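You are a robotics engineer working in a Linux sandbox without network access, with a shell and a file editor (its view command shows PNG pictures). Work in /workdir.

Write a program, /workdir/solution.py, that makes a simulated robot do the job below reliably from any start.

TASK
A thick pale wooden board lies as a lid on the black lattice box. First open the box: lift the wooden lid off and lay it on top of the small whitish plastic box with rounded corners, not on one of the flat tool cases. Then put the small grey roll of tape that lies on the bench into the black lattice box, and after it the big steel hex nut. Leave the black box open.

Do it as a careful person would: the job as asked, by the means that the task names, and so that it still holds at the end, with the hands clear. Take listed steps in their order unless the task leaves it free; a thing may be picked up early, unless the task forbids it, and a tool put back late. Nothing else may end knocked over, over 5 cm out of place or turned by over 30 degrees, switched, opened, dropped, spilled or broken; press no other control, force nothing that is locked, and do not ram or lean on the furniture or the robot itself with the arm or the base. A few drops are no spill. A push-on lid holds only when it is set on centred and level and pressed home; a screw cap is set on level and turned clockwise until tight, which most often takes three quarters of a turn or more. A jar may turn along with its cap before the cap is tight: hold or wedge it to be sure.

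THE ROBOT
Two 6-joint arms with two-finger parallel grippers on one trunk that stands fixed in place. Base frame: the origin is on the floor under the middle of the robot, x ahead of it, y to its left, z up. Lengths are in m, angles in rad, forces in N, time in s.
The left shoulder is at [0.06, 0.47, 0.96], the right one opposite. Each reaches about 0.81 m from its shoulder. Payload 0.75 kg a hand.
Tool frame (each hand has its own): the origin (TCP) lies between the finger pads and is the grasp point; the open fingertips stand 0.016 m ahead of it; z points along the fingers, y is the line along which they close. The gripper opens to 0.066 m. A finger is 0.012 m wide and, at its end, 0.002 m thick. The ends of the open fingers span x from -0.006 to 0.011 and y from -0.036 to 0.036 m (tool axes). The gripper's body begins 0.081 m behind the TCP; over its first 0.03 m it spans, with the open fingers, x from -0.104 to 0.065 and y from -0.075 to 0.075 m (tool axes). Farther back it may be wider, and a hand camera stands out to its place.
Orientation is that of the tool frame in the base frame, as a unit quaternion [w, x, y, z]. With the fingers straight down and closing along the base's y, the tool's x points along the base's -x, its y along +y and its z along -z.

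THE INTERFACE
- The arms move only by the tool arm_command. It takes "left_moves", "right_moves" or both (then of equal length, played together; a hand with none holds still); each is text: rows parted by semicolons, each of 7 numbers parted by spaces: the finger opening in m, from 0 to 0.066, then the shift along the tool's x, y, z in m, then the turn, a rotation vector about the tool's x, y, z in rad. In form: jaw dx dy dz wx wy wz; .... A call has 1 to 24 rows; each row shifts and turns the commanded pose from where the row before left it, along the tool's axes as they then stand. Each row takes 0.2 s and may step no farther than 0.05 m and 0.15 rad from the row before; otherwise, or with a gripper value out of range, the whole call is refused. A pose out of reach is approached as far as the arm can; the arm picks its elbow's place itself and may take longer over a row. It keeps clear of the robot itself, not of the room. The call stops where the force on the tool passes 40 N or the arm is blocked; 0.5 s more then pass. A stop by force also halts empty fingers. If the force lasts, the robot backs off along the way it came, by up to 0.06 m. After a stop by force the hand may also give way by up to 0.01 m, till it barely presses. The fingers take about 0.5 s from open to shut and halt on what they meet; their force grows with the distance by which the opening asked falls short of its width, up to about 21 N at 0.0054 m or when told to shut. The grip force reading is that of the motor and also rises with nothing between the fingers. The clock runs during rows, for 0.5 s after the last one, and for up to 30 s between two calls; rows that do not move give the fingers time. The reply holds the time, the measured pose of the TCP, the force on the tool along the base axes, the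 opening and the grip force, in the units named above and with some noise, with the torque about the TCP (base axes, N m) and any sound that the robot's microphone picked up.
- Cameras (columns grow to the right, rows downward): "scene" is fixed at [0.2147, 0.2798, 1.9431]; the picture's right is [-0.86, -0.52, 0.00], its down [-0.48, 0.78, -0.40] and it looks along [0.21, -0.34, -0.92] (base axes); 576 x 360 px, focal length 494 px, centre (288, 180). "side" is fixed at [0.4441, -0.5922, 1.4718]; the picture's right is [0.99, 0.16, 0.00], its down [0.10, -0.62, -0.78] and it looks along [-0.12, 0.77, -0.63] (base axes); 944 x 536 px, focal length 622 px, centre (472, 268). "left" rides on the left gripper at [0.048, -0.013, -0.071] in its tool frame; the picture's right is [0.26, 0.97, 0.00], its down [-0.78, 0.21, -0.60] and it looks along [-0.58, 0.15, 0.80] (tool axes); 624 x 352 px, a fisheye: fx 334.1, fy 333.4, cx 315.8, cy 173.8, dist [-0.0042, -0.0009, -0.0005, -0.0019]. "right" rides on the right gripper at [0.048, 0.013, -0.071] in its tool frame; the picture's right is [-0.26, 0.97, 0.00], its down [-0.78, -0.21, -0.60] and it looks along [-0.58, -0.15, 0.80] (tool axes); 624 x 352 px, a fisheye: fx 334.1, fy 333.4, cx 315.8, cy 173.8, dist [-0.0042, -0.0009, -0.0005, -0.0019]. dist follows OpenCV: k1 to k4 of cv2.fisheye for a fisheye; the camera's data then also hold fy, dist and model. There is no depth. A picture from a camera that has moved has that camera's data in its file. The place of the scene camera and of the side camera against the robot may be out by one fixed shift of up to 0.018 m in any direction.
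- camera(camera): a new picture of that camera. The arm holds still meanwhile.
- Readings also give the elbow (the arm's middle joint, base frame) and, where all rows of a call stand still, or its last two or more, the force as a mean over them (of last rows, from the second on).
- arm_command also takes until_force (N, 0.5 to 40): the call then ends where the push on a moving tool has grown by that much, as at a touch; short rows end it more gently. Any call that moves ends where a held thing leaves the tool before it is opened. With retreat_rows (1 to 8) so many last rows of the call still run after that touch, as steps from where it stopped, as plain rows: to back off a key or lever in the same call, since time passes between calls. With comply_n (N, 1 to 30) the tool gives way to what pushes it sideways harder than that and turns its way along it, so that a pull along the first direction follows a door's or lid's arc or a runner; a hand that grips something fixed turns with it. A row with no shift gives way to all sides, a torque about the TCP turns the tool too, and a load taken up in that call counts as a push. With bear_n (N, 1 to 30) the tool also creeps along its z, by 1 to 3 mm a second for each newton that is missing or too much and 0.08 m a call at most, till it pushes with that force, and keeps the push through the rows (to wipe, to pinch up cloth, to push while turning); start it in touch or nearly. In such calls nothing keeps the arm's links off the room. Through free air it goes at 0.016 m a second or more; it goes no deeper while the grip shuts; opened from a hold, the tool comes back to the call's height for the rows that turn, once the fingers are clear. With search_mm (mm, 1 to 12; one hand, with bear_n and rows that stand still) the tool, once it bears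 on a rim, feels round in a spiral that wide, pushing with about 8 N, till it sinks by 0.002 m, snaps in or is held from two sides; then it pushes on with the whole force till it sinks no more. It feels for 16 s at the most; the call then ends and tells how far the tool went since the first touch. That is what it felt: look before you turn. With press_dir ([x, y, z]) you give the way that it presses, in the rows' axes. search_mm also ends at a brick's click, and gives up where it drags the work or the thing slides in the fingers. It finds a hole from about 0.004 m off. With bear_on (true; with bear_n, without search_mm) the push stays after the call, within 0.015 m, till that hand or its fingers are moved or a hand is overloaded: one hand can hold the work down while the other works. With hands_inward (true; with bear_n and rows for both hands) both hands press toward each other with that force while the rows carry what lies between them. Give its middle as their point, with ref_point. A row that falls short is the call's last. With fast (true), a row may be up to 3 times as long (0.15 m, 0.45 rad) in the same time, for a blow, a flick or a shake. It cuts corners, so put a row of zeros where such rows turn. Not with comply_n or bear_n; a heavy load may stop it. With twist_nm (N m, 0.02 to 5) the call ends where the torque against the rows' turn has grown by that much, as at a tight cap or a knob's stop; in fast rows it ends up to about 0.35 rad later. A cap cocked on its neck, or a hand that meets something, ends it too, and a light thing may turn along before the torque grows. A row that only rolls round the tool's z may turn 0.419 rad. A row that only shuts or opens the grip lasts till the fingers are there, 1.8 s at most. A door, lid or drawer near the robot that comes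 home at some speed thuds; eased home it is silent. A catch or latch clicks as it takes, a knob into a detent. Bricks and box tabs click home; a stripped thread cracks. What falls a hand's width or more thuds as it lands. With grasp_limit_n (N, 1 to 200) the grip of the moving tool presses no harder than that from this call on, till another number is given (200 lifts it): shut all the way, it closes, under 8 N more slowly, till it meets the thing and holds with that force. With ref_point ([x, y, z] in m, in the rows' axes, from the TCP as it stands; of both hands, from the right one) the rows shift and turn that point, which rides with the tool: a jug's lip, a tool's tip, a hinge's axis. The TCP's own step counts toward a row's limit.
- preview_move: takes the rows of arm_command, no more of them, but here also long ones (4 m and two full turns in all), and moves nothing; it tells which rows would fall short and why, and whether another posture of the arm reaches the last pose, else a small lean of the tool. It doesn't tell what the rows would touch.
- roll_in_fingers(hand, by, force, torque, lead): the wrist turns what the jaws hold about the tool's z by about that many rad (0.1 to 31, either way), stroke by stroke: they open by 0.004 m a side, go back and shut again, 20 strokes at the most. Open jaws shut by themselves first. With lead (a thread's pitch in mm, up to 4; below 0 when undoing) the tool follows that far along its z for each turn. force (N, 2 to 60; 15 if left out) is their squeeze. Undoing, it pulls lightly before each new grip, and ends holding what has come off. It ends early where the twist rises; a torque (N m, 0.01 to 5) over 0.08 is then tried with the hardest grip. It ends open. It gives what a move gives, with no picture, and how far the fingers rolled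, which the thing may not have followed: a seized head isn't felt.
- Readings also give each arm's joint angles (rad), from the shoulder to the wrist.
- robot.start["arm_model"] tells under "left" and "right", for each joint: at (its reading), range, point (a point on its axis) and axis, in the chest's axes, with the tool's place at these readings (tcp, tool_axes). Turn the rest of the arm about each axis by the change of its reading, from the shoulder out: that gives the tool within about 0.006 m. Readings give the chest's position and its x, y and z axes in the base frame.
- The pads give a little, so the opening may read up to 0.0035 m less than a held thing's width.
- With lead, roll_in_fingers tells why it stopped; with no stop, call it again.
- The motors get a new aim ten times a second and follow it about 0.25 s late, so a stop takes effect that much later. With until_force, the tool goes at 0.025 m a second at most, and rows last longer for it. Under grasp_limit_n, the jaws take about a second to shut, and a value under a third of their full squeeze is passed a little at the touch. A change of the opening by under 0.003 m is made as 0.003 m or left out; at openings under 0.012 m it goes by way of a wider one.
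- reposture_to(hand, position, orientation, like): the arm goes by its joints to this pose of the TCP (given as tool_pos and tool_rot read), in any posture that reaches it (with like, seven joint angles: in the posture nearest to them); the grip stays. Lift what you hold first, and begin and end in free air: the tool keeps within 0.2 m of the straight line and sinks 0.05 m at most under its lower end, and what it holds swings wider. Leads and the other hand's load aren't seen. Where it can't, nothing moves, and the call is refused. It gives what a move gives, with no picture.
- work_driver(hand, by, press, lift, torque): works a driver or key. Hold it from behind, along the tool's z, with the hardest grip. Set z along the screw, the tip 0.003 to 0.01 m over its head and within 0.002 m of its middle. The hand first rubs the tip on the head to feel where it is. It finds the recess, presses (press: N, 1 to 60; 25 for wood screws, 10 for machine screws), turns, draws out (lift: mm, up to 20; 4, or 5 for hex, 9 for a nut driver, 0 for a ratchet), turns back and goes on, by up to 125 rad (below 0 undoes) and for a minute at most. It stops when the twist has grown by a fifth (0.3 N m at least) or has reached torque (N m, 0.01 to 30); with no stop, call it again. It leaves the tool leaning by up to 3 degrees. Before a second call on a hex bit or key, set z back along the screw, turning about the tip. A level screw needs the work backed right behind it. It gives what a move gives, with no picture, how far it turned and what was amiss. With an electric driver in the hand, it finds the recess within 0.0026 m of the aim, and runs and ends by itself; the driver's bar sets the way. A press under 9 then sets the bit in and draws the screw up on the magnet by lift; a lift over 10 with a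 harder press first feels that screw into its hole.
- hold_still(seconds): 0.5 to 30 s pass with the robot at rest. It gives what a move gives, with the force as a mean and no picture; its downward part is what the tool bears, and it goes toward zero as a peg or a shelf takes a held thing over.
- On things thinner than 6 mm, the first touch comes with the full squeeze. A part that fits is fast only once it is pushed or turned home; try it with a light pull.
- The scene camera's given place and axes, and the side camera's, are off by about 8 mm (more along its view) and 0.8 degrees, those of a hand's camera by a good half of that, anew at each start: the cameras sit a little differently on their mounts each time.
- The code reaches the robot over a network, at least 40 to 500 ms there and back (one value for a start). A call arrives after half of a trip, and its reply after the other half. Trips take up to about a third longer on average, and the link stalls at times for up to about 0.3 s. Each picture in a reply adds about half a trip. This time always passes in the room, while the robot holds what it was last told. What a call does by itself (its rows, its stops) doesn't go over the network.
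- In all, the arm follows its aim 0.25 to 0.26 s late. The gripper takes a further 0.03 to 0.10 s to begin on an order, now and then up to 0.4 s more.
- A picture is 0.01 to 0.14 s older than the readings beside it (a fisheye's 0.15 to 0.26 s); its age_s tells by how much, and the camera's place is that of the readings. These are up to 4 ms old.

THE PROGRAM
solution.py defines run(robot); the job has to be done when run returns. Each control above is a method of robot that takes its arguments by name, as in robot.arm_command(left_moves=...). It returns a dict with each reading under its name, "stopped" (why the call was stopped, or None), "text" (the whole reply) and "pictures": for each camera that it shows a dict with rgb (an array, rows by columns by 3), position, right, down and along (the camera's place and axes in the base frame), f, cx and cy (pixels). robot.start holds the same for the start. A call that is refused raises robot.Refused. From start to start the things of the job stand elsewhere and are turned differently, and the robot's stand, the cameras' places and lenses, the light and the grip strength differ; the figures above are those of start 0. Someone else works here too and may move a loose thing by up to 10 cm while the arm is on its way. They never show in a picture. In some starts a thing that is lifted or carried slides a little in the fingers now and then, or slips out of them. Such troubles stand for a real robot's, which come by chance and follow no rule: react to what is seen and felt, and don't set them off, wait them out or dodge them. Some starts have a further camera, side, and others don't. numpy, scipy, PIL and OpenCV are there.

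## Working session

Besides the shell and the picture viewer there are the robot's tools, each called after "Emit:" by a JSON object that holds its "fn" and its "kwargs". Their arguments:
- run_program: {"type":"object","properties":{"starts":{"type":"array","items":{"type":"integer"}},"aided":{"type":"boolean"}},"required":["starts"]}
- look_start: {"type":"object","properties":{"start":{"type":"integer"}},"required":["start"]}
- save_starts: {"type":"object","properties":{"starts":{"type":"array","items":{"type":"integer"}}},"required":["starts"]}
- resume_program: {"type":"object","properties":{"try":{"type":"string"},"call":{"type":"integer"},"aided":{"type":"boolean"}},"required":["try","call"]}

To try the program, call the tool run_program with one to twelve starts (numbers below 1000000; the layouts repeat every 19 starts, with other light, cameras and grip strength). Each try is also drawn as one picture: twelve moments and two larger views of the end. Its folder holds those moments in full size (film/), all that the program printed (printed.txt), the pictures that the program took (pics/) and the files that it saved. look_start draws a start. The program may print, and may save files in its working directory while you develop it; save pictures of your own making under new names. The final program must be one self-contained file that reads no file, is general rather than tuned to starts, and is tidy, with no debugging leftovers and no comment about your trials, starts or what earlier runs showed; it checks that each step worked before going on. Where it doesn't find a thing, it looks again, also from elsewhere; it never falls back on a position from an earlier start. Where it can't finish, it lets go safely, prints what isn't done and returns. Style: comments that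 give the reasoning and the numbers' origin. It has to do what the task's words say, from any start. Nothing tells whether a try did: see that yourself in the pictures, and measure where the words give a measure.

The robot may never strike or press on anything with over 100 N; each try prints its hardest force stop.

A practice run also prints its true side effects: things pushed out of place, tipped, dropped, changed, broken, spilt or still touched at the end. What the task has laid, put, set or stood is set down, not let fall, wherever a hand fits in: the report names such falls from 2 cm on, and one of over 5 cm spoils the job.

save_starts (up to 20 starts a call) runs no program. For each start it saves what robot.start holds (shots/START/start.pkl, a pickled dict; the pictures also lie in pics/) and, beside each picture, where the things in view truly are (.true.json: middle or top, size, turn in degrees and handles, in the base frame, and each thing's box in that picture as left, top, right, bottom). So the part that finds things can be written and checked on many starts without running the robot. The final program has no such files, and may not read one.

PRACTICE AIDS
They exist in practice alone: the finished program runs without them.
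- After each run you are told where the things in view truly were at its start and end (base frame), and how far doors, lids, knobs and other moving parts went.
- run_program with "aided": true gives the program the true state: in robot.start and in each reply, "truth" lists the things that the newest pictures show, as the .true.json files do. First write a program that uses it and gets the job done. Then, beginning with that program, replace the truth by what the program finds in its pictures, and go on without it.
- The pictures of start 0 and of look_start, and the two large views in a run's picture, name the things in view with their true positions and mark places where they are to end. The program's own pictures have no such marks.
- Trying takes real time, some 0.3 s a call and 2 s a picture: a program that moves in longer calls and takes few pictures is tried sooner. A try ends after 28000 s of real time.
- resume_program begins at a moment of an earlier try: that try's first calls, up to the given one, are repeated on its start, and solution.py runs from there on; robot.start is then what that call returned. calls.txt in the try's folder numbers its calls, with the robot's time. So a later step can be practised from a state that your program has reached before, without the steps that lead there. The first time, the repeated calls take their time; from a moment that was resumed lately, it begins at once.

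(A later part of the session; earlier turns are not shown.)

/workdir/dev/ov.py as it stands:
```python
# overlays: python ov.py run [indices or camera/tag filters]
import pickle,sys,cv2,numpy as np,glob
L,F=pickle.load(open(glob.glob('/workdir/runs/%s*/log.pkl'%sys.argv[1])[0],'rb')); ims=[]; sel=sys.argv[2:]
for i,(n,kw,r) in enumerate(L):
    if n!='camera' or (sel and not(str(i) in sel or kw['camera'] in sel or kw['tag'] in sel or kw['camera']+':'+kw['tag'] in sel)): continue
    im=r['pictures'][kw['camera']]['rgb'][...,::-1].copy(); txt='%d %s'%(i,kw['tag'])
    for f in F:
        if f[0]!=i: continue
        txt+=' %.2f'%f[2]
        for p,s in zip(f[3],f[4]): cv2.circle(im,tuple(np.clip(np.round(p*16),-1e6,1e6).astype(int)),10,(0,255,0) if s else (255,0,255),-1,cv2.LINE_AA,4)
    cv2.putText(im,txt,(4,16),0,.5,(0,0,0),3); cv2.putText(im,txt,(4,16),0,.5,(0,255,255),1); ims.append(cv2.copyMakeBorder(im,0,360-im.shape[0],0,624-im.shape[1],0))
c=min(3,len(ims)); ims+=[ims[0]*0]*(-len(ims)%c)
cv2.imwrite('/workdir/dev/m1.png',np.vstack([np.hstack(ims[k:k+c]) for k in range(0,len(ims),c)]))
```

```bash
cd /workdir/dev; cut -c1-200 ../runs/024_start7/printed.txt | grep -v "open_box  [lr]" | head -150 | sed -n '1,12p;/pinch_lid/,$p' | head -135
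```

```text
  [4] scene open_box board [520 180 920]/90/0 black box [520 180 855]/0/0 white box [ 506 -143  855]/-96/0 tape [390  50 827]/0/90 nut [366 124 816]/-173/0
      locate(next 0.55) board [520 173 923] yaw 89 tilt 0 score 0.88 share 1.00 true err [ 0 -7  3] yaw -1
      locate(next 0.52) black box [520 175 851] yaw 179 tilt 0 score 0.67 share 0.81 true err [ 0 -5 -4] yaw -1
      locate(next 0.36) tape [392  48 830] yaw 0 tilt 0 score 0.71 share 1.00 true err [ 2 -2  3] yaw 0
      locate(next 0.42) nut [368 122 817] yaw 46 tilt 0 score 0.67 share 1.00 true err [ 2 -2  1] yaw 9
  15.6 slide_lid l [ 432  218 1074] err [ -4 -10   4] rot 0.8 F [-15  11 -11] jaw 0.066 q2 1.21
  [6] left slide_lid
      measure |n|2.0 [-4  1] off [ 1.7  0.4 -0.3 -5.   1.1  1.5] step [-4 -2 -1] as board [529 186 925] yaw 90 tilt 5 score 0.83 share 0.75 true err [9 6 5] yaw -0
  18.9 slide_lid l [592 179 991] err [-4 -1 -2] rot 0.5 F [-16  12  -4] jaw 0.066 q2 0.57
  21.0 slide_lid l [615 180 931] err [ 0  1 -5] rot 0.8 F [-6  3  3] jaw 0.066 q2 0.58
  22.2 slide_lid l [615 180 928] err [ 0  1 -8] rot 0.7 F [ 22 -14   2] jaw 0.066 q2 0.58
  23.3 slide_lid l [614 180 935] err [ 0  1 -1] rot 0.2 F [ 6 -3 -4] jaw 0.066 q2 0.60
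  74.1 pinch_lid l [ 313  265 1033] err [-6 -6  3] rot 1.9 F [ 2  4 -9] jaw 0.066 q2 2.81
  76.6 pinch_lid l [319 267 982] err [ 0 -4  2] rot 0.7 F [-1 -4  9] jaw 0.066 q2 2.87
  77.6 pinch_lid l [321 272 980] err [2 0 0] rot 0.2 F [ 3 -3  4] jaw 0.066 q2 2.88
  [29] left pinch_lid
      measure |n|1.7 [-1  2] off [ 0.4  1.3 -1.6 -4.5  1.   0.8] step [  0 -11   3] as board [428 195 917] yaw 90 tilt 0 score 0.62 share 0.28 true err [-2 11 -3] yaw 1
  80.4 pinch_lid l [317 272 920] err [-1 -1  0] rot 1.1 F [ 4 -2 10] jaw 0.066 q2 2.87
  [31] left pinch_lid
      measure |n|1.4 [ 1 -2] off [ 0.8  0.8 -1.4 -4.2  1.5  0.5] step [0 1 4] as board [425 177 914] yaw 89 tilt 1 score 0.55 share 0.68 true err [-5 -7 -6] yaw -0
  83.3 pinch_lid l [358 232 910] err [ -8   3 -10] rot 2.4 F [-5  5  2] jaw 0.066 q2 2.71
  84.6 pinch_lid l [366 231 921] err [0 1 1] rot 0.5 F [ -4   1 -12] jaw 0.066 q2 2.69
  [34] left pinch_lid
      measure |n|1.3 None off [ 0.8  0.8 -1.4 -4.2  1.5  0.5] step [0 0 0] as board [425 174 919] yaw 89 tilt 0 score 0.39 share 0.72 true err [ -5 -10  -1] yaw -0
  87.7 pinch_lid l [317 272 919] err [-2  1 -1] rot 0.5 F [  6  -6 -13] jaw 0.066 q2 2.88
  [40] scene open_box
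      locate(next 0.55) board [425 179 919] yaw 89 tilt 0 score 0.76 share 1.00 true err [-5 -5 -1] yaw -0
      locate(next 0.52) black box [512 176 848] yaw 179 tilt 0 score 0.62 share 0.67 true err [-7 -4 -7] yaw -1
      locate(next 0.35) tape [384  48 830] yaw 0 tilt 0 score 0.71 share 1.00 true err [-6 -2  3] yaw 0
      locate(next 0.31) nut [ 338 -103  820] yaw 52 tilt 0 score 0.42 share 1.00 true err [ -28 -227    4] yaw 15
      locate(next 0.46) white box [ 496 -141  855] yaw 83 tilt 0 score 0.63 share 0.89 true err [-10   2   0] yaw -1
 120.2 pinch_lid l [ 315  262 1033] err [-4 -9  3] rot 2.0 F [  4   3 -12] jaw 0.066 q2 2.80
 122.7 pinch_lid l [317 269 979] err [-1 -2 -1] rot 0.6 F [ 1 -3  9] jaw 0.066 q2 2.88
  [44] left pinch_lid
      measure |n|1.0 [-1  1] off [ 0.8  1.1 -1.4 -4.   1.1  0.4] step [ 0  0 -3] as board [425 179 925] yaw 89 tilt 1 score 0.49 share 0.51 true err [-5 -5  5] yaw -0
 125.4 pinch_lid l [314 273 920] err [-3  1  0] rot 0.8 F [ 3  0 10] jaw 0.066 q2 2.88
 126.5 pinch_lid l [307 275 914] err [-11   3  -6] rot 1.9 F [ 3 -5 -1] jaw 0.066 q2 2.88
 127.6 pinch_lid l [301 280 909] err [-17   9 -11] rot 3.4 F [ 3 -2 -3] jaw 0.066 q2 2.88
 128.6 pinch_lid l [297 282 907] err [-20  11 -13] rot 4.3 F [  4  -6 -16] jaw 0.066 q2 2.88
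  [49] left pinch_lid
      measure |n|1.2 [ 1 -1] off [ 1.   0.4 -1.2 -4.2  1.1  0.8] step [0 1 3] as board [424 176 916] yaw 88 tilt 1 score 0.56 share 0.68 true err [-6 -8 -4] yaw -1
 131.6 pinch_lid l [351 245 902] err [-15  16 -17] rot 3.9 F [-9  8  7] jaw 0.066 q2 2.75
 132.8 pinch_lid l [355 235 908] err [-10   6 -12] rot 3.1 F [ -4   4 -11] jaw 0.0659 q2 2.72
 134.1 pinch_lid l [365 230 918] err [-1  2 -2] rot 0.9 F [-4  4 -4] jaw 0.066 q2 2.69
  [53] left pinch_lid board [446 175 920]/85/0 black box [521 179 855]/0/0
      measure |n|2.0 None off [ 1.   0.4 -1.2 -4.2  1.1  0.8] step [0 0 0] as board [434 179 920] yaw 89 tilt 0 score 0.27 share 0.63 true err [-12   4   0] yaw 4
 137.2 pinch_lid l [318 271 920] err [-1  0  0] rot 0.4 F [  6  -6 -13] jaw 0.066 q2 2.88
  [59] scene open_box
      locate(next 0.55) board [441 170 921] yaw 84 tilt 0 score 0.76 share 1.00 true err [-5 -5  1] yaw -1
      locate(next 0.49) black box [513 174 849] yaw 178 tilt 0 score 0.57 share 0.52 true err [-8 -5 -6] yaw -2
      locate(next 0.35) tape [384  48 830] yaw 0 tilt 0 score 0.71 share 1.00 true err [-6 -2  3] yaw 0
      locate(next 0.31) nut [ 338 -103  820] yaw 52 tilt 0 score 0.42 share 1.00 true err [ -28 -227    4] yaw 15
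 159.9 slide_lid l [ 359  224 1075] err [-3 -8  5] rot 1.7 F [-8  7 -4] jaw 0.066 q2 1.50
  [61] left slide_lid
      measure |n|1.0 [-3 -5] off [ 1.   0.9 -0.9 -5.1  1.6  0.9] step [-4 -1 -5] as board [445 165 928] yaw 84 tilt 2 score 0.85 share 0.82 true err [ -1 -10   8] yaw -1
 163.2 slide_lid l [530 169 991] err [ 4  2 -4] rot 0.9 F [-22  17  -9] jaw 0.066 q2 0.78
 165.6 slide_lid l [532 167 935] err [-3  1 -1] rot 0.5 F [ 5 -3  7] jaw 0.066 q2 0.94
 167.8 slide_lid l [504 173 928] err [ 3  2 -7] rot 0.5 F [ 22 -13   2] jaw 0.066 q2 1.16
 170.7 slide_lid l [513 172 980] err [ 0  1 -5] rot 1.0 F [-7  5 -7] jaw 0.066 q2 0.94
  [68] scene open_box board [426 175 920]/89/0 black box [518 180 855]/1/0
      locate(next 0.55) board [419 164 922] yaw 88 tilt 0 score 0.75 share 1.00 true err [ -7 -11   2] yaw -1
      locate(next 0.48) black box [508 171 847] yaw 179 tilt 0 score 0.59 share 0.56 true err [-10  -9  -8] yaw -2
      locate(next 0.36) tape [381  42 829] yaw 0 tilt 0 score 0.72 share 1.00 true err [-9 -8  2] yaw 0
      locate(next 0.32) nut [ 336 -108  819] yaw 52 tilt 0 score 0.42 share 1.00 true err [ -30 -232    3] yaw 15
      locate(next 0.47) white box [ 493 -147  856] yaw 83 tilt 0 score 0.63 share 0.89 true err [-13  -4   1] yaw -1
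 190.8 pinch_lid l [ 302  225 1036] err [ -9 -12   6] rot 3.0 F [  0  -2 -13] jaw 0.066 q2 2.75
 193.2 pinch_lid l [313 235 983] err [ 2 -2  3] rot 0.8 F [ 2 -1 10] jaw 0.066 q2 2.82
 194.2 pinch_lid l [310 235 979] err [-1 -2 -1] rot 0.5 F [  9  -8 -11] jaw 0.066 q2 2.83
  [73] left pinch_lid
      measure |n|1.1 [-1  0] off [ 0.4  1.3 -1.4 -4.5  1.3  1.2] step [-2 -6  0] as board [420 173 920] yaw 90 tilt 1 score 0.60 share 0.30 true err [-6 -2  0] yaw 1
 197.0 pinch_lid l [309 236 920] err [-1 -1  1] rot 0.4 F [-1 -4 10] jaw 0.066 q2 2.85
  [75] left pinch_lid
      measure |n|1.1 [1 0] off [ 0.4  0.5 -1.2 -4.6  1.5  1.2] step [0 1 4] as board [419 164 914] yaw 88 tilt 1 score 0.58 share 0.63 true err [ -7 -11  -6] yaw -1
 199.8 pinch_lid l [356 206 921] err [1 0 1] rot 0.2 F [-8  6  4] jaw 0.066 q2 2.66
  [77] left pinch_lid
      measure |n|0.7 [-1  1] off [ 0.4  0.6 -1.4 -4.6  1.3  1.2] step [ 1 -1  0] as board [417 167 920] yaw 88 tilt 0 score 0.43 share 0.66 true err [-9 -8  0] yaw -1
 201.6 pinch_lid l [363 194 919] err [-6 -3  0] rot 1.8 F [-9  7  6] jaw 0.066 q2 2.61
 202.6 pinch_lid l [361 189 918] err [-8 -7 -2] rot 2.8 F [-6  8  2] jaw 0.066 q2 2.60
left arm stopped: out of reach
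 203.4 pinch_lid l [362 189 918] err [0 0 0] rot 0.0 F [-5  7  2] jaw 0.066 q2 2.60
 206.5 pinch_lid l [303 227 919] err [ -8 -10   1] rot 3.5 F [ 7 -4 -7] jaw 0.066 q2 2.84
  [85] scene open_box
      locate(next 0.55) board [419 164 922] yaw 88 tilt 0 score 0.75 share 1.00 true err [ -7 -11   2] yaw -1
      locate(next 0.48) black box [507 171 845] yaw -180 tilt 0 score 0.59 share 0.56 true err [-11  -9 -10] yaw -1
      locate(next 0.36) tape [381  42 829] yaw 0 tilt 0 score 0.72 share 1.00 true err [-9 -8  2] yaw 0
      locate(next 0.32) nut [ 336 -108  819] yaw 52 tilt 0 score 0.42 share 1.00 true err [ -30 -232    3] yaw 15
      locate(next 0.47) white box [ 493 -147  856] yaw 83 tilt 0 score 0.63 share 0.89 true err [-13  -4   1] yaw -1
 233.9 pinch_lid l [ 309  227 1041] err [ -2 -10  11] rot 2.4 F [ -2  -2 -11] jaw 0.066 q2 2.74
 236.6 pinch_lid l [311 238 977] err [ 0  1 -3] rot 0.4 F [ 4  1 10] jaw 0.066 q2 2.83
 237.8 pinch_lid l [311 237 979] err [ 0  0 -1] rot 0.4 F [ 0  1 -9] jaw 0.066 q2 2.83
  [90] left pinch_lid
      measure |n|1.0 [-1  1] off [ 0.4  0.7 -1.4 -4.8  0.8  1.1] step [ 0  0 -3] as board [418 165 924] yaw 88 tilt 1 score 0.62 share 0.33 true err [ -8 -10   4] yaw -1
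 240.6 pinch_lid l [310 239 919] err [ 0  1 -1] rot 0.5 F [ 0  2 10] jaw 0.066 q2 2.85
  [92] left pinch_lid
      measure |n|1.0 [ 1 -1] off [ 0.3  0.3 -1.3 -4.7  1.   1. ] step [-1  0  3] as board [419 165 915] yaw 89 tilt 1 score 0.56 share 0.65 true err [ -7 -10  -5] yaw -0
 243.2 pinch_lid l [355 206 923] err [0 0 3] rot 0.7 F [-7  6  5] jaw 0.066 q2 2.66
  [94] left pinch_lid
      measure |n|0.9 [-1 -1] off [ 0.4  0.3 -1.3 -4.6  1.   0.8] step [1 0 0] as board [417 164 920] yaw 89 tilt 0 score 0.43 share 0.66 true err [ -9 -11   0] yaw -0
 245.2 pinch_lid l [365 192 920] err [-4 -3  0] rot 1.9 F [-5  8  6] jaw 0.066 q2 2.60
 246.4 pinch_lid l [356 182 921] err [-12 -13   1] rot 3.9 F [-6  5  6] jaw 0.066 q2 2.60
 247.6 pinch_lid l [363 188 920] err [-6 -6  0] rot 2.6 F [-2  1 -5] jaw 0.066 q2 2.60
 248.7 pinch_lid l [365 190 921] err [-4 -4  1] rot 1.9 F [-1 -1 -9] jaw 0.066 q2 2.60
  [99] left pinch_lid
 250.4 grip 0 [365 190 921] opening 0.0407 force 32.9
 253.2 carry_lid l [369 188 970] err [ -6   0 -20] rot 4.2 F [ -2   0 -27] jaw 0.0398 q2 2.58
 254.4 carry_lid l [368 183 989] err [-7 -6  0] rot 3.3 F [  1   0 -22] jaw 0.0398 q2 2.57
  [103] left carry_lid board [430 166 987]/89/3
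      fit [ 2 -1  1] board [421 155 989] yaw 87 tilt 2 score 0.49 share 0.57 true err [ -9 -11   2] yaw -2
  [104] scene carry_lid
      fit [ 3 -1 -1] board [422 155 986] yaw 88 tilt 3 score 0.81 share 0.85 true err [ -8 -11  -1] yaw -1
      locate(next 0.46) white box [ 493 -147  856] yaw 84 tilt 0 score 0.63 share 0.89 true err [-13  -4   1] yaw -0
 258.9 carry_lid l [ 401  150 1025] err [-6 -6  2] rot 3.7 F [ -5   6 -16] jaw 0.0398 q2 2.38
 260.9 carry_lid l [ 387  127 1003] err [-6 -7  9] rot 3.5 F [-2  5  0] jaw 0.0398 q2 2.37
 263.5 carry_lid l [ 417   95 1038] err [-4 -5  1] rot 3.1 F [ -6   7 -14] jaw 0.0398 q2 2.18
 265.8 carry_lid l [405  75 994] err [-2 -3  0] rot 1.8 F [-4  8  0] jaw 0.0398 q2 2.18
 268.4 carry_lid l [ 431   45 1033] err [ 0  0 -1] rot 0.2 F [ -7   9 -11] jaw 0.0398 q2 1.99
 270.2 carry_lid l [415  27 994] err [ 0 -1  0] rot 0.4 F [-4  8 -1] jaw 0.0398 q2 1.98
 272.9 carry_lid l [ 434   -5 1040] err [ 0 -1  1] rot 0.4 F [ -7  12 -11] jaw 0.0398 q2 1.79
 274.9 carry_lid l [416 -21 995] err [2 1 2] rot 0.6 F [0 2 0] jaw 0.0398 q2 1.79
 277.3 carry_lid l [ 428  -51 1037] err [-3 -2 -3] rot 0.6 F [ -8  14 -11] jaw 0.0398 q2 1.60
 279.2 carry_lid l [405 -67 993] err [ 0 -1 -2] rot 0.4 F [-3 13 -3] jaw 0.0398 q2 1.60
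  [115] scene carry_lid board [476 -76 989]/93/3
      fit [ 5  8 -4] board [463 -82 987] yaw 92 tilt 2 score 0.79 share 0.90 true err [-13  -6  -2] yaw -1
  [116] left carry_lid
      fit [2 0 0] board [460 -90 991] yaw 92 tilt 2 score 0.48 share 0.57 true err [-16 -14   2] yaw -1
      measure |n|1.3 None off [ 0.4  0.3 -1.3 -4.6  1.   0.8] step [0 0 0] as white box [ 490 -158  860] yaw 83 tilt 0 score 0.65 share 0.35 true err [-16 -15   5] yaw -1
 281.8 carry_lid l [ 411  -84 1023] err [-1  0 -1] rot 0.2 F [ -7  14 -10] jaw 0.0398 q2 1.49
 283.6 carry_lid l [414 -87 977] err [ 0  1 -3] rot 0.4 F [-6 15 -2] jaw 0.0398 q2 1.49
 285.6 carry_lid l [ 419 -108 1009] err [-2 -2 -1] rot 0.4 F [ -8  16 -10] jaw 0.0398 q2 1.36
 287.3 carry_lid l [ 427 -106  980] err [4 2 0] rot 0.3 F [-7 12 -2] jaw 0.0398 q2 1.36
```

View /workdir/runs/024_start7/film.png

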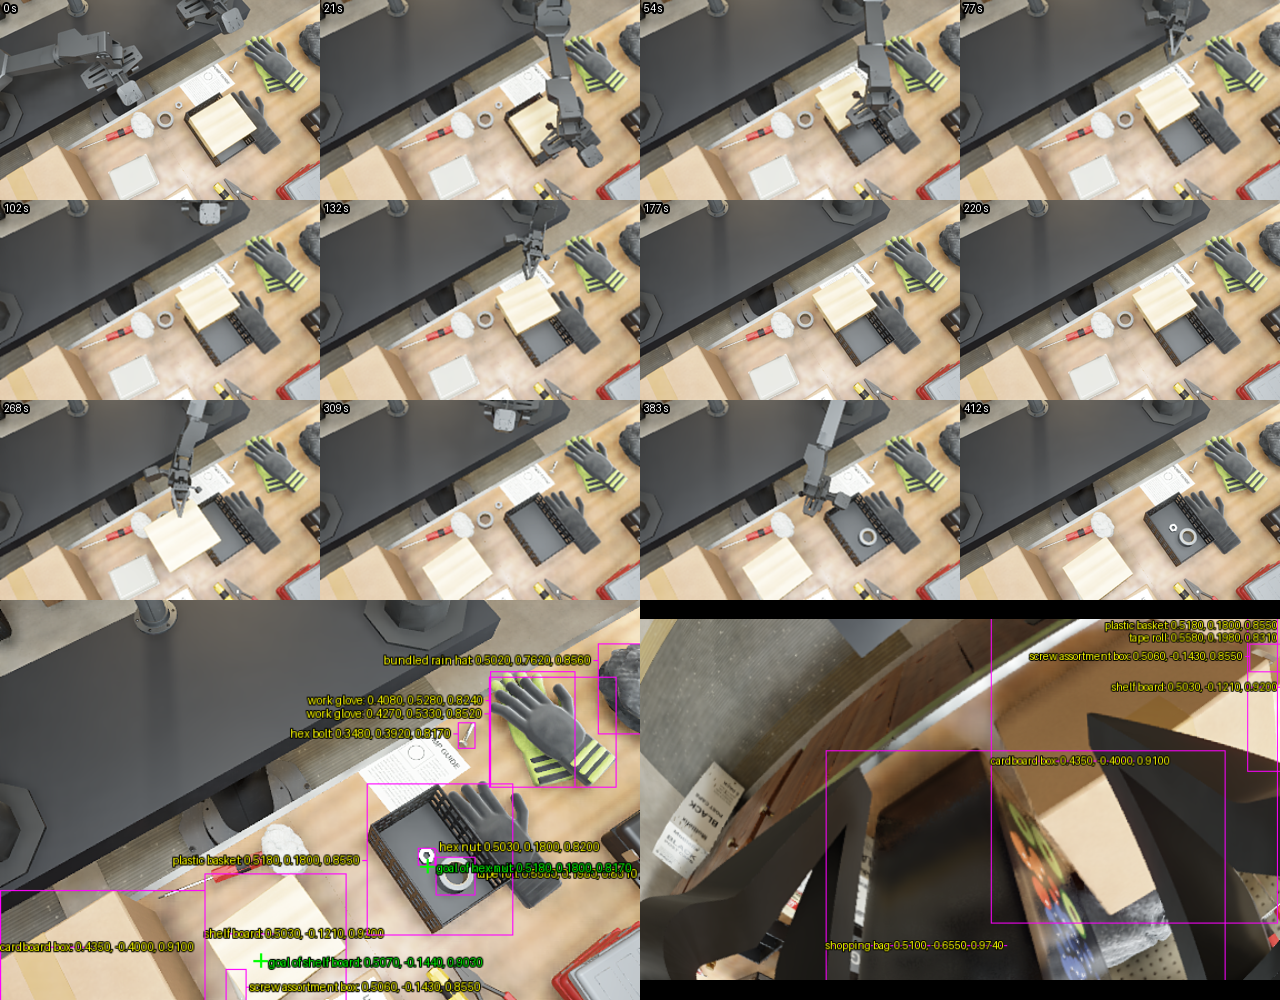

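```bash
cd /workdir/dev; cut -c1-200 ../runs/024_start7/printed.txt | sed -n '/^  23.3/,/^  74.1/p' | grep -v "open_box  [lr]\|tape\|nut"; cut -c1-200 ../runs/024_start7/printed.txt | sed -n '/^ 287.3/,/^ 358.8/p'; python ov.py 024 90 92 94 103 115 116 $(grep -o "^  \[1[2-3][0-9]\] .* carry_lid" ../runs/024_start7/printed.txt | tr -d '[]' | awk '{print $1}')
```

```text
  23.3 slide_lid l [614 180 935] err [ 0  1 -1] rot 0.2 F [ 6 -3 -4] jaw 0.066 q2 0.60
  27.7 slide_lid l [530 181 942] err [6 0 6] rot 1.4 F [ 22 -14   2] jaw 0.066 q2 1.26
  30.7 slide_lid l [538 178 992] err [ 2 -2  6] rot 1.1 F [-2  1 -8] jaw 0.066 q2 1.07
  [15] scene open_box board [453 183 920]/90/0 black box [519 180 855]/0/0
      locate(next 0.55) board [450 178 921] yaw 89 tilt 0 score 0.76 share 1.00 true err [-3 -5  1] yaw -1
      locate(next 0.52) black box [515 177 849] yaw 179 tilt 0 score 0.61 share 0.63 true err [-4 -3 -6] yaw -1
  42.6 slide_lid l [ 366  234 1071] err [-4 -4  1] rot 0.9 F [-11   9  -7] jaw 0.066 q2 1.50
  [17] left slide_lid
      measure |n|0.3 [-3 -1] off [ 1.8  0.5 -0.3 -5.1  1.1  1.5] step [0 0 0] as board [447 177 920] yaw 89 tilt 0 score 0.83 share 0.81 true err [-6 -6  0] yaw -1
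  45.9 slide_lid l [536 179 991] err [ 0 -1 -3] rot 0.9 F [-24  16  -9] jaw 0.066 q2 0.77
  48.4 slide_lid l [546 178 934] err [ 1 -1 -1] rot 0.3 F [ 8 -6  6] jaw 0.066 q2 0.91
  51.0 slide_lid l [509 180 933] err [ 3  2 -2] rot 0.5 F [ 22 -14   1] jaw 0.066 q2 1.15
  53.9 slide_lid l [519 178 987] err [1 0 1] rot 0.2 F [-6  4 -9] jaw 0.066 q2 0.93
  [24] scene open_box board [430 184 920]/89/0
      locate(next 0.55) board [425 179 919] yaw 89 tilt 0 score 0.76 share 1.00 true err [-5 -5 -1] yaw -0
      locate(next 0.51) black box [511 176 847] yaw 179 tilt 0 score 0.62 share 0.67 true err [-8 -4 -8] yaw -1
      locate(next 0.47) white box [ 496 -141  855] yaw 83 tilt 0 score 0.63 share 0.89 true err [-10   2   0] yaw -1
  74.1 pinch_lid l [ 313  265 1033] err [-6 -6  3] rot 1.9 F [ 2  4 -9] jaw 0.066 q2 2.81
 287.3 carry_lid l [ 427 -106  980] err [4 2 0] rot 0.3 F [-7 12 -2] jaw 0.0398 q2 1.36
  [121] scene carry_lid board [ 499 -116  977]/94/2
      fit [ 5  9 -4] board [ 485 -121  975] yaw 93 tilt 2 score 0.81 share 0.80 true err [-14  -5  -2] yaw -1
  [122] left carry_lid
      fit [1 1 0] board [ 481 -129  978] yaw 93 tilt 2 score 0.49 share 0.54 true err [-18 -13   1] yaw -1
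      measure |n|1.4 None off [ 0.4  0.3 -1.3 -4.6  1.   0.8] step [0 0 0] as white box [ 506 -144  865] yaw 83 tilt 1 score 0.41 share 0.29 true err [ 0 -1 10] yaw -1
 289.7 carry_lid l [ 431 -116 1000] err [ 0  2 -3] rot 0.2 F [ -8  16 -10] jaw 0.0398 q2 1.29
 291.3 carry_lid l [ 428 -120  961] err [0 0 2] rot 0.5 F [-5 11  0] jaw 0.0398 q2 1.28
  [125] scene carry_lid board [ 500 -129  957]/94/3
      fit [ 5  9 -3] board [ 486 -134  955] yaw 93 tilt 2 score 0.83 share 0.76 true err [-14  -5  -2] yaw -1
  [126] left carry_lid
      fit [1 1 0] board [ 482 -142  958] yaw 93 tilt 2 score 0.53 share 0.54 true err [-18 -13   1] yaw -1
      measure |n|1.5 None off [ 0.4  0.3 -1.3 -4.6  1.   0.8] step [0 0 0] as white box [ 509 -139  865] yaw 84 tilt 1 score 0.54 share 0.19 true err [ 3  4 10] yaw -0
 294.1 carry_lid l [ 435 -117  927] err [9 3 3] rot 1.1 F [-7 16  5] jaw 0.0401 q2 1.27
  [128] left carry_lid board [ 508 -124  923]/95/3
 295.7 grip 0.05 [ 435 -118  930] opening 0.0492 force 0.2
 297.2 grip 0.066 [ 436 -119  938] opening 0.0645 force 0.0
  [131] left carry_lid board [ 508 -125  922]/95/3 white box [ 506 -144  855]/-96/0
 301.2 carry_lid l [378 -78 922] err [  9   3 -10] rot 1.3 F [  6 -16  -9] jaw 0.066 q2 1.60
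 303.9 open_box  l [ 375  -80 1094] err [ 6  1 -6] rot 1.0 F [-2  2 -9] jaw 0.066 q2 1.46
 314.0 open_box  l [ 238  559 1141] err [-2 -1  1] rot 2.5 F [-6 -5 -9] jaw 0.066 q2 1.77
  [136] scene open_box board [ 503 -121  920]/94/0 white box [ 506 -143  855]/-96/0
      locate(next 0.55) board [ 489 -125  916] yaw 94 tilt 0 score 0.68 share 0.87 true err [-14  -4  -4] yaw -0
  [137] scene stow
      locate(next 0.46) black box [507 170 849] yaw -0 tilt 0 score 0.76 share 1.00 true err [-11 -10  -6] yaw -1
      locate(next 0.42) nut [357 116 816] yaw 46 tilt 0 score 0.67 share 1.00 true err [-9 -8  0] yaw 9
      locate(next 0.36) tape [381  42 829] yaw 0 tilt 0 score 0.71 share 1.00 true err [-9 -8  2] yaw 0
 324.8 pick      l [ 347   39 1031] err [-9 -7  1] rot 1.2 F [-14  22 -10] jaw 0.066 q2 0.76
 327.2 pick      l [358  44 939] err [ 2 -1  0] rot 0.2 F [ 2 -3  6] jaw 0.066 q2 1.06
  [141] left pick
      locate(next 0.26) tape [382  35 834] yaw 0 tilt 0 score 0.69 share 1.00 true err [ -8 -15   7] yaw 0
 329.8 pick      l [358  37 883] err [ 1  0 -2] rot 0.5 F [ 3 -4  6] jaw 0.032 q2 1.15
  [143] left pick
      locate(next 0.11) tape [382  35 832] yaw 0 tilt 0 score 0.57 share 0.82 true err [ -8 -15   5] yaw 0
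 332.6 pick      l [357  38 843] err [ 1 -1  0] rot 0.4 F [ 2 -3  6] jaw 0.032 q2 1.19
  [145] left pick
 334.2 grip 0 [357  38 843] opening 0.0103 force 32.9
 337.3 pick      l [355  37 946] err [-2 -1  3] rot 0.4 F [ 12 -17   0] jaw 0.0103 q2 1.02
 340.4 set_in    l [ 355   38 1011] err [-2  0  1] rot 0.3 F [-15  23 -11] jaw 0.0103 q2 0.78
 344.0 set_in    l [ 534  167 1009] err [ 1  0 -1] rot 0.7 F [-25  16 -11] jaw 0.0103 q2 0.60
 345.9 set_in    l [532 166 950] err [-2 -1 -3] rot 0.3 F [-10   7  -1] jaw 0.0102 q2 0.70
 346.9 set_in    l [533 166 953] err [-1 -1  0] rot 0.4 F [-27  17  -7] jaw 0.0102 q2 0.68
  [152] left set_in tape [558 195 939]/42/89
      measure |n|1.3 None off [ 0.4  0.3 -1.3 -4.6  1.   0.8] step [0 0 0] as black box [513 164 856] yaw -1 tilt 2 score 0.82 share 0.32 true err [ -5 -16   1] yaw -2
 349.8 set_in    l [534 168 871] err [ 1  1 -2] rot 0.5 F [ 1 -1  4] jaw 0.0102 q2 0.86
 351.8 set_in    l [534 168 848] err [0 2 3] rot 0.6 F [ 5 -4 10] jaw 0.0102 q2 0.89
 353.2 grip 0.032 [533 168 844] opening 0.0322 force 0.0
 355.5 set_in    l [533 167 895] err [ 0  0 -8] rot 0.6 F [-3  2 -8] jaw 0.0322 q2 0.77
  [157] left set_in tape [558 198 831]/43/90
      locate(next 0.24) tape [554 182 836] yaw 0 tilt 0 score 0.51 share 0.82 true err [ -4 -16   5] yaw 0
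 358.8 stow      l [ 532  170 1099] err [-1  3 -1] rot 0.1 F [ 0  1 -8] jaw 0.0322 q2 0.66
```

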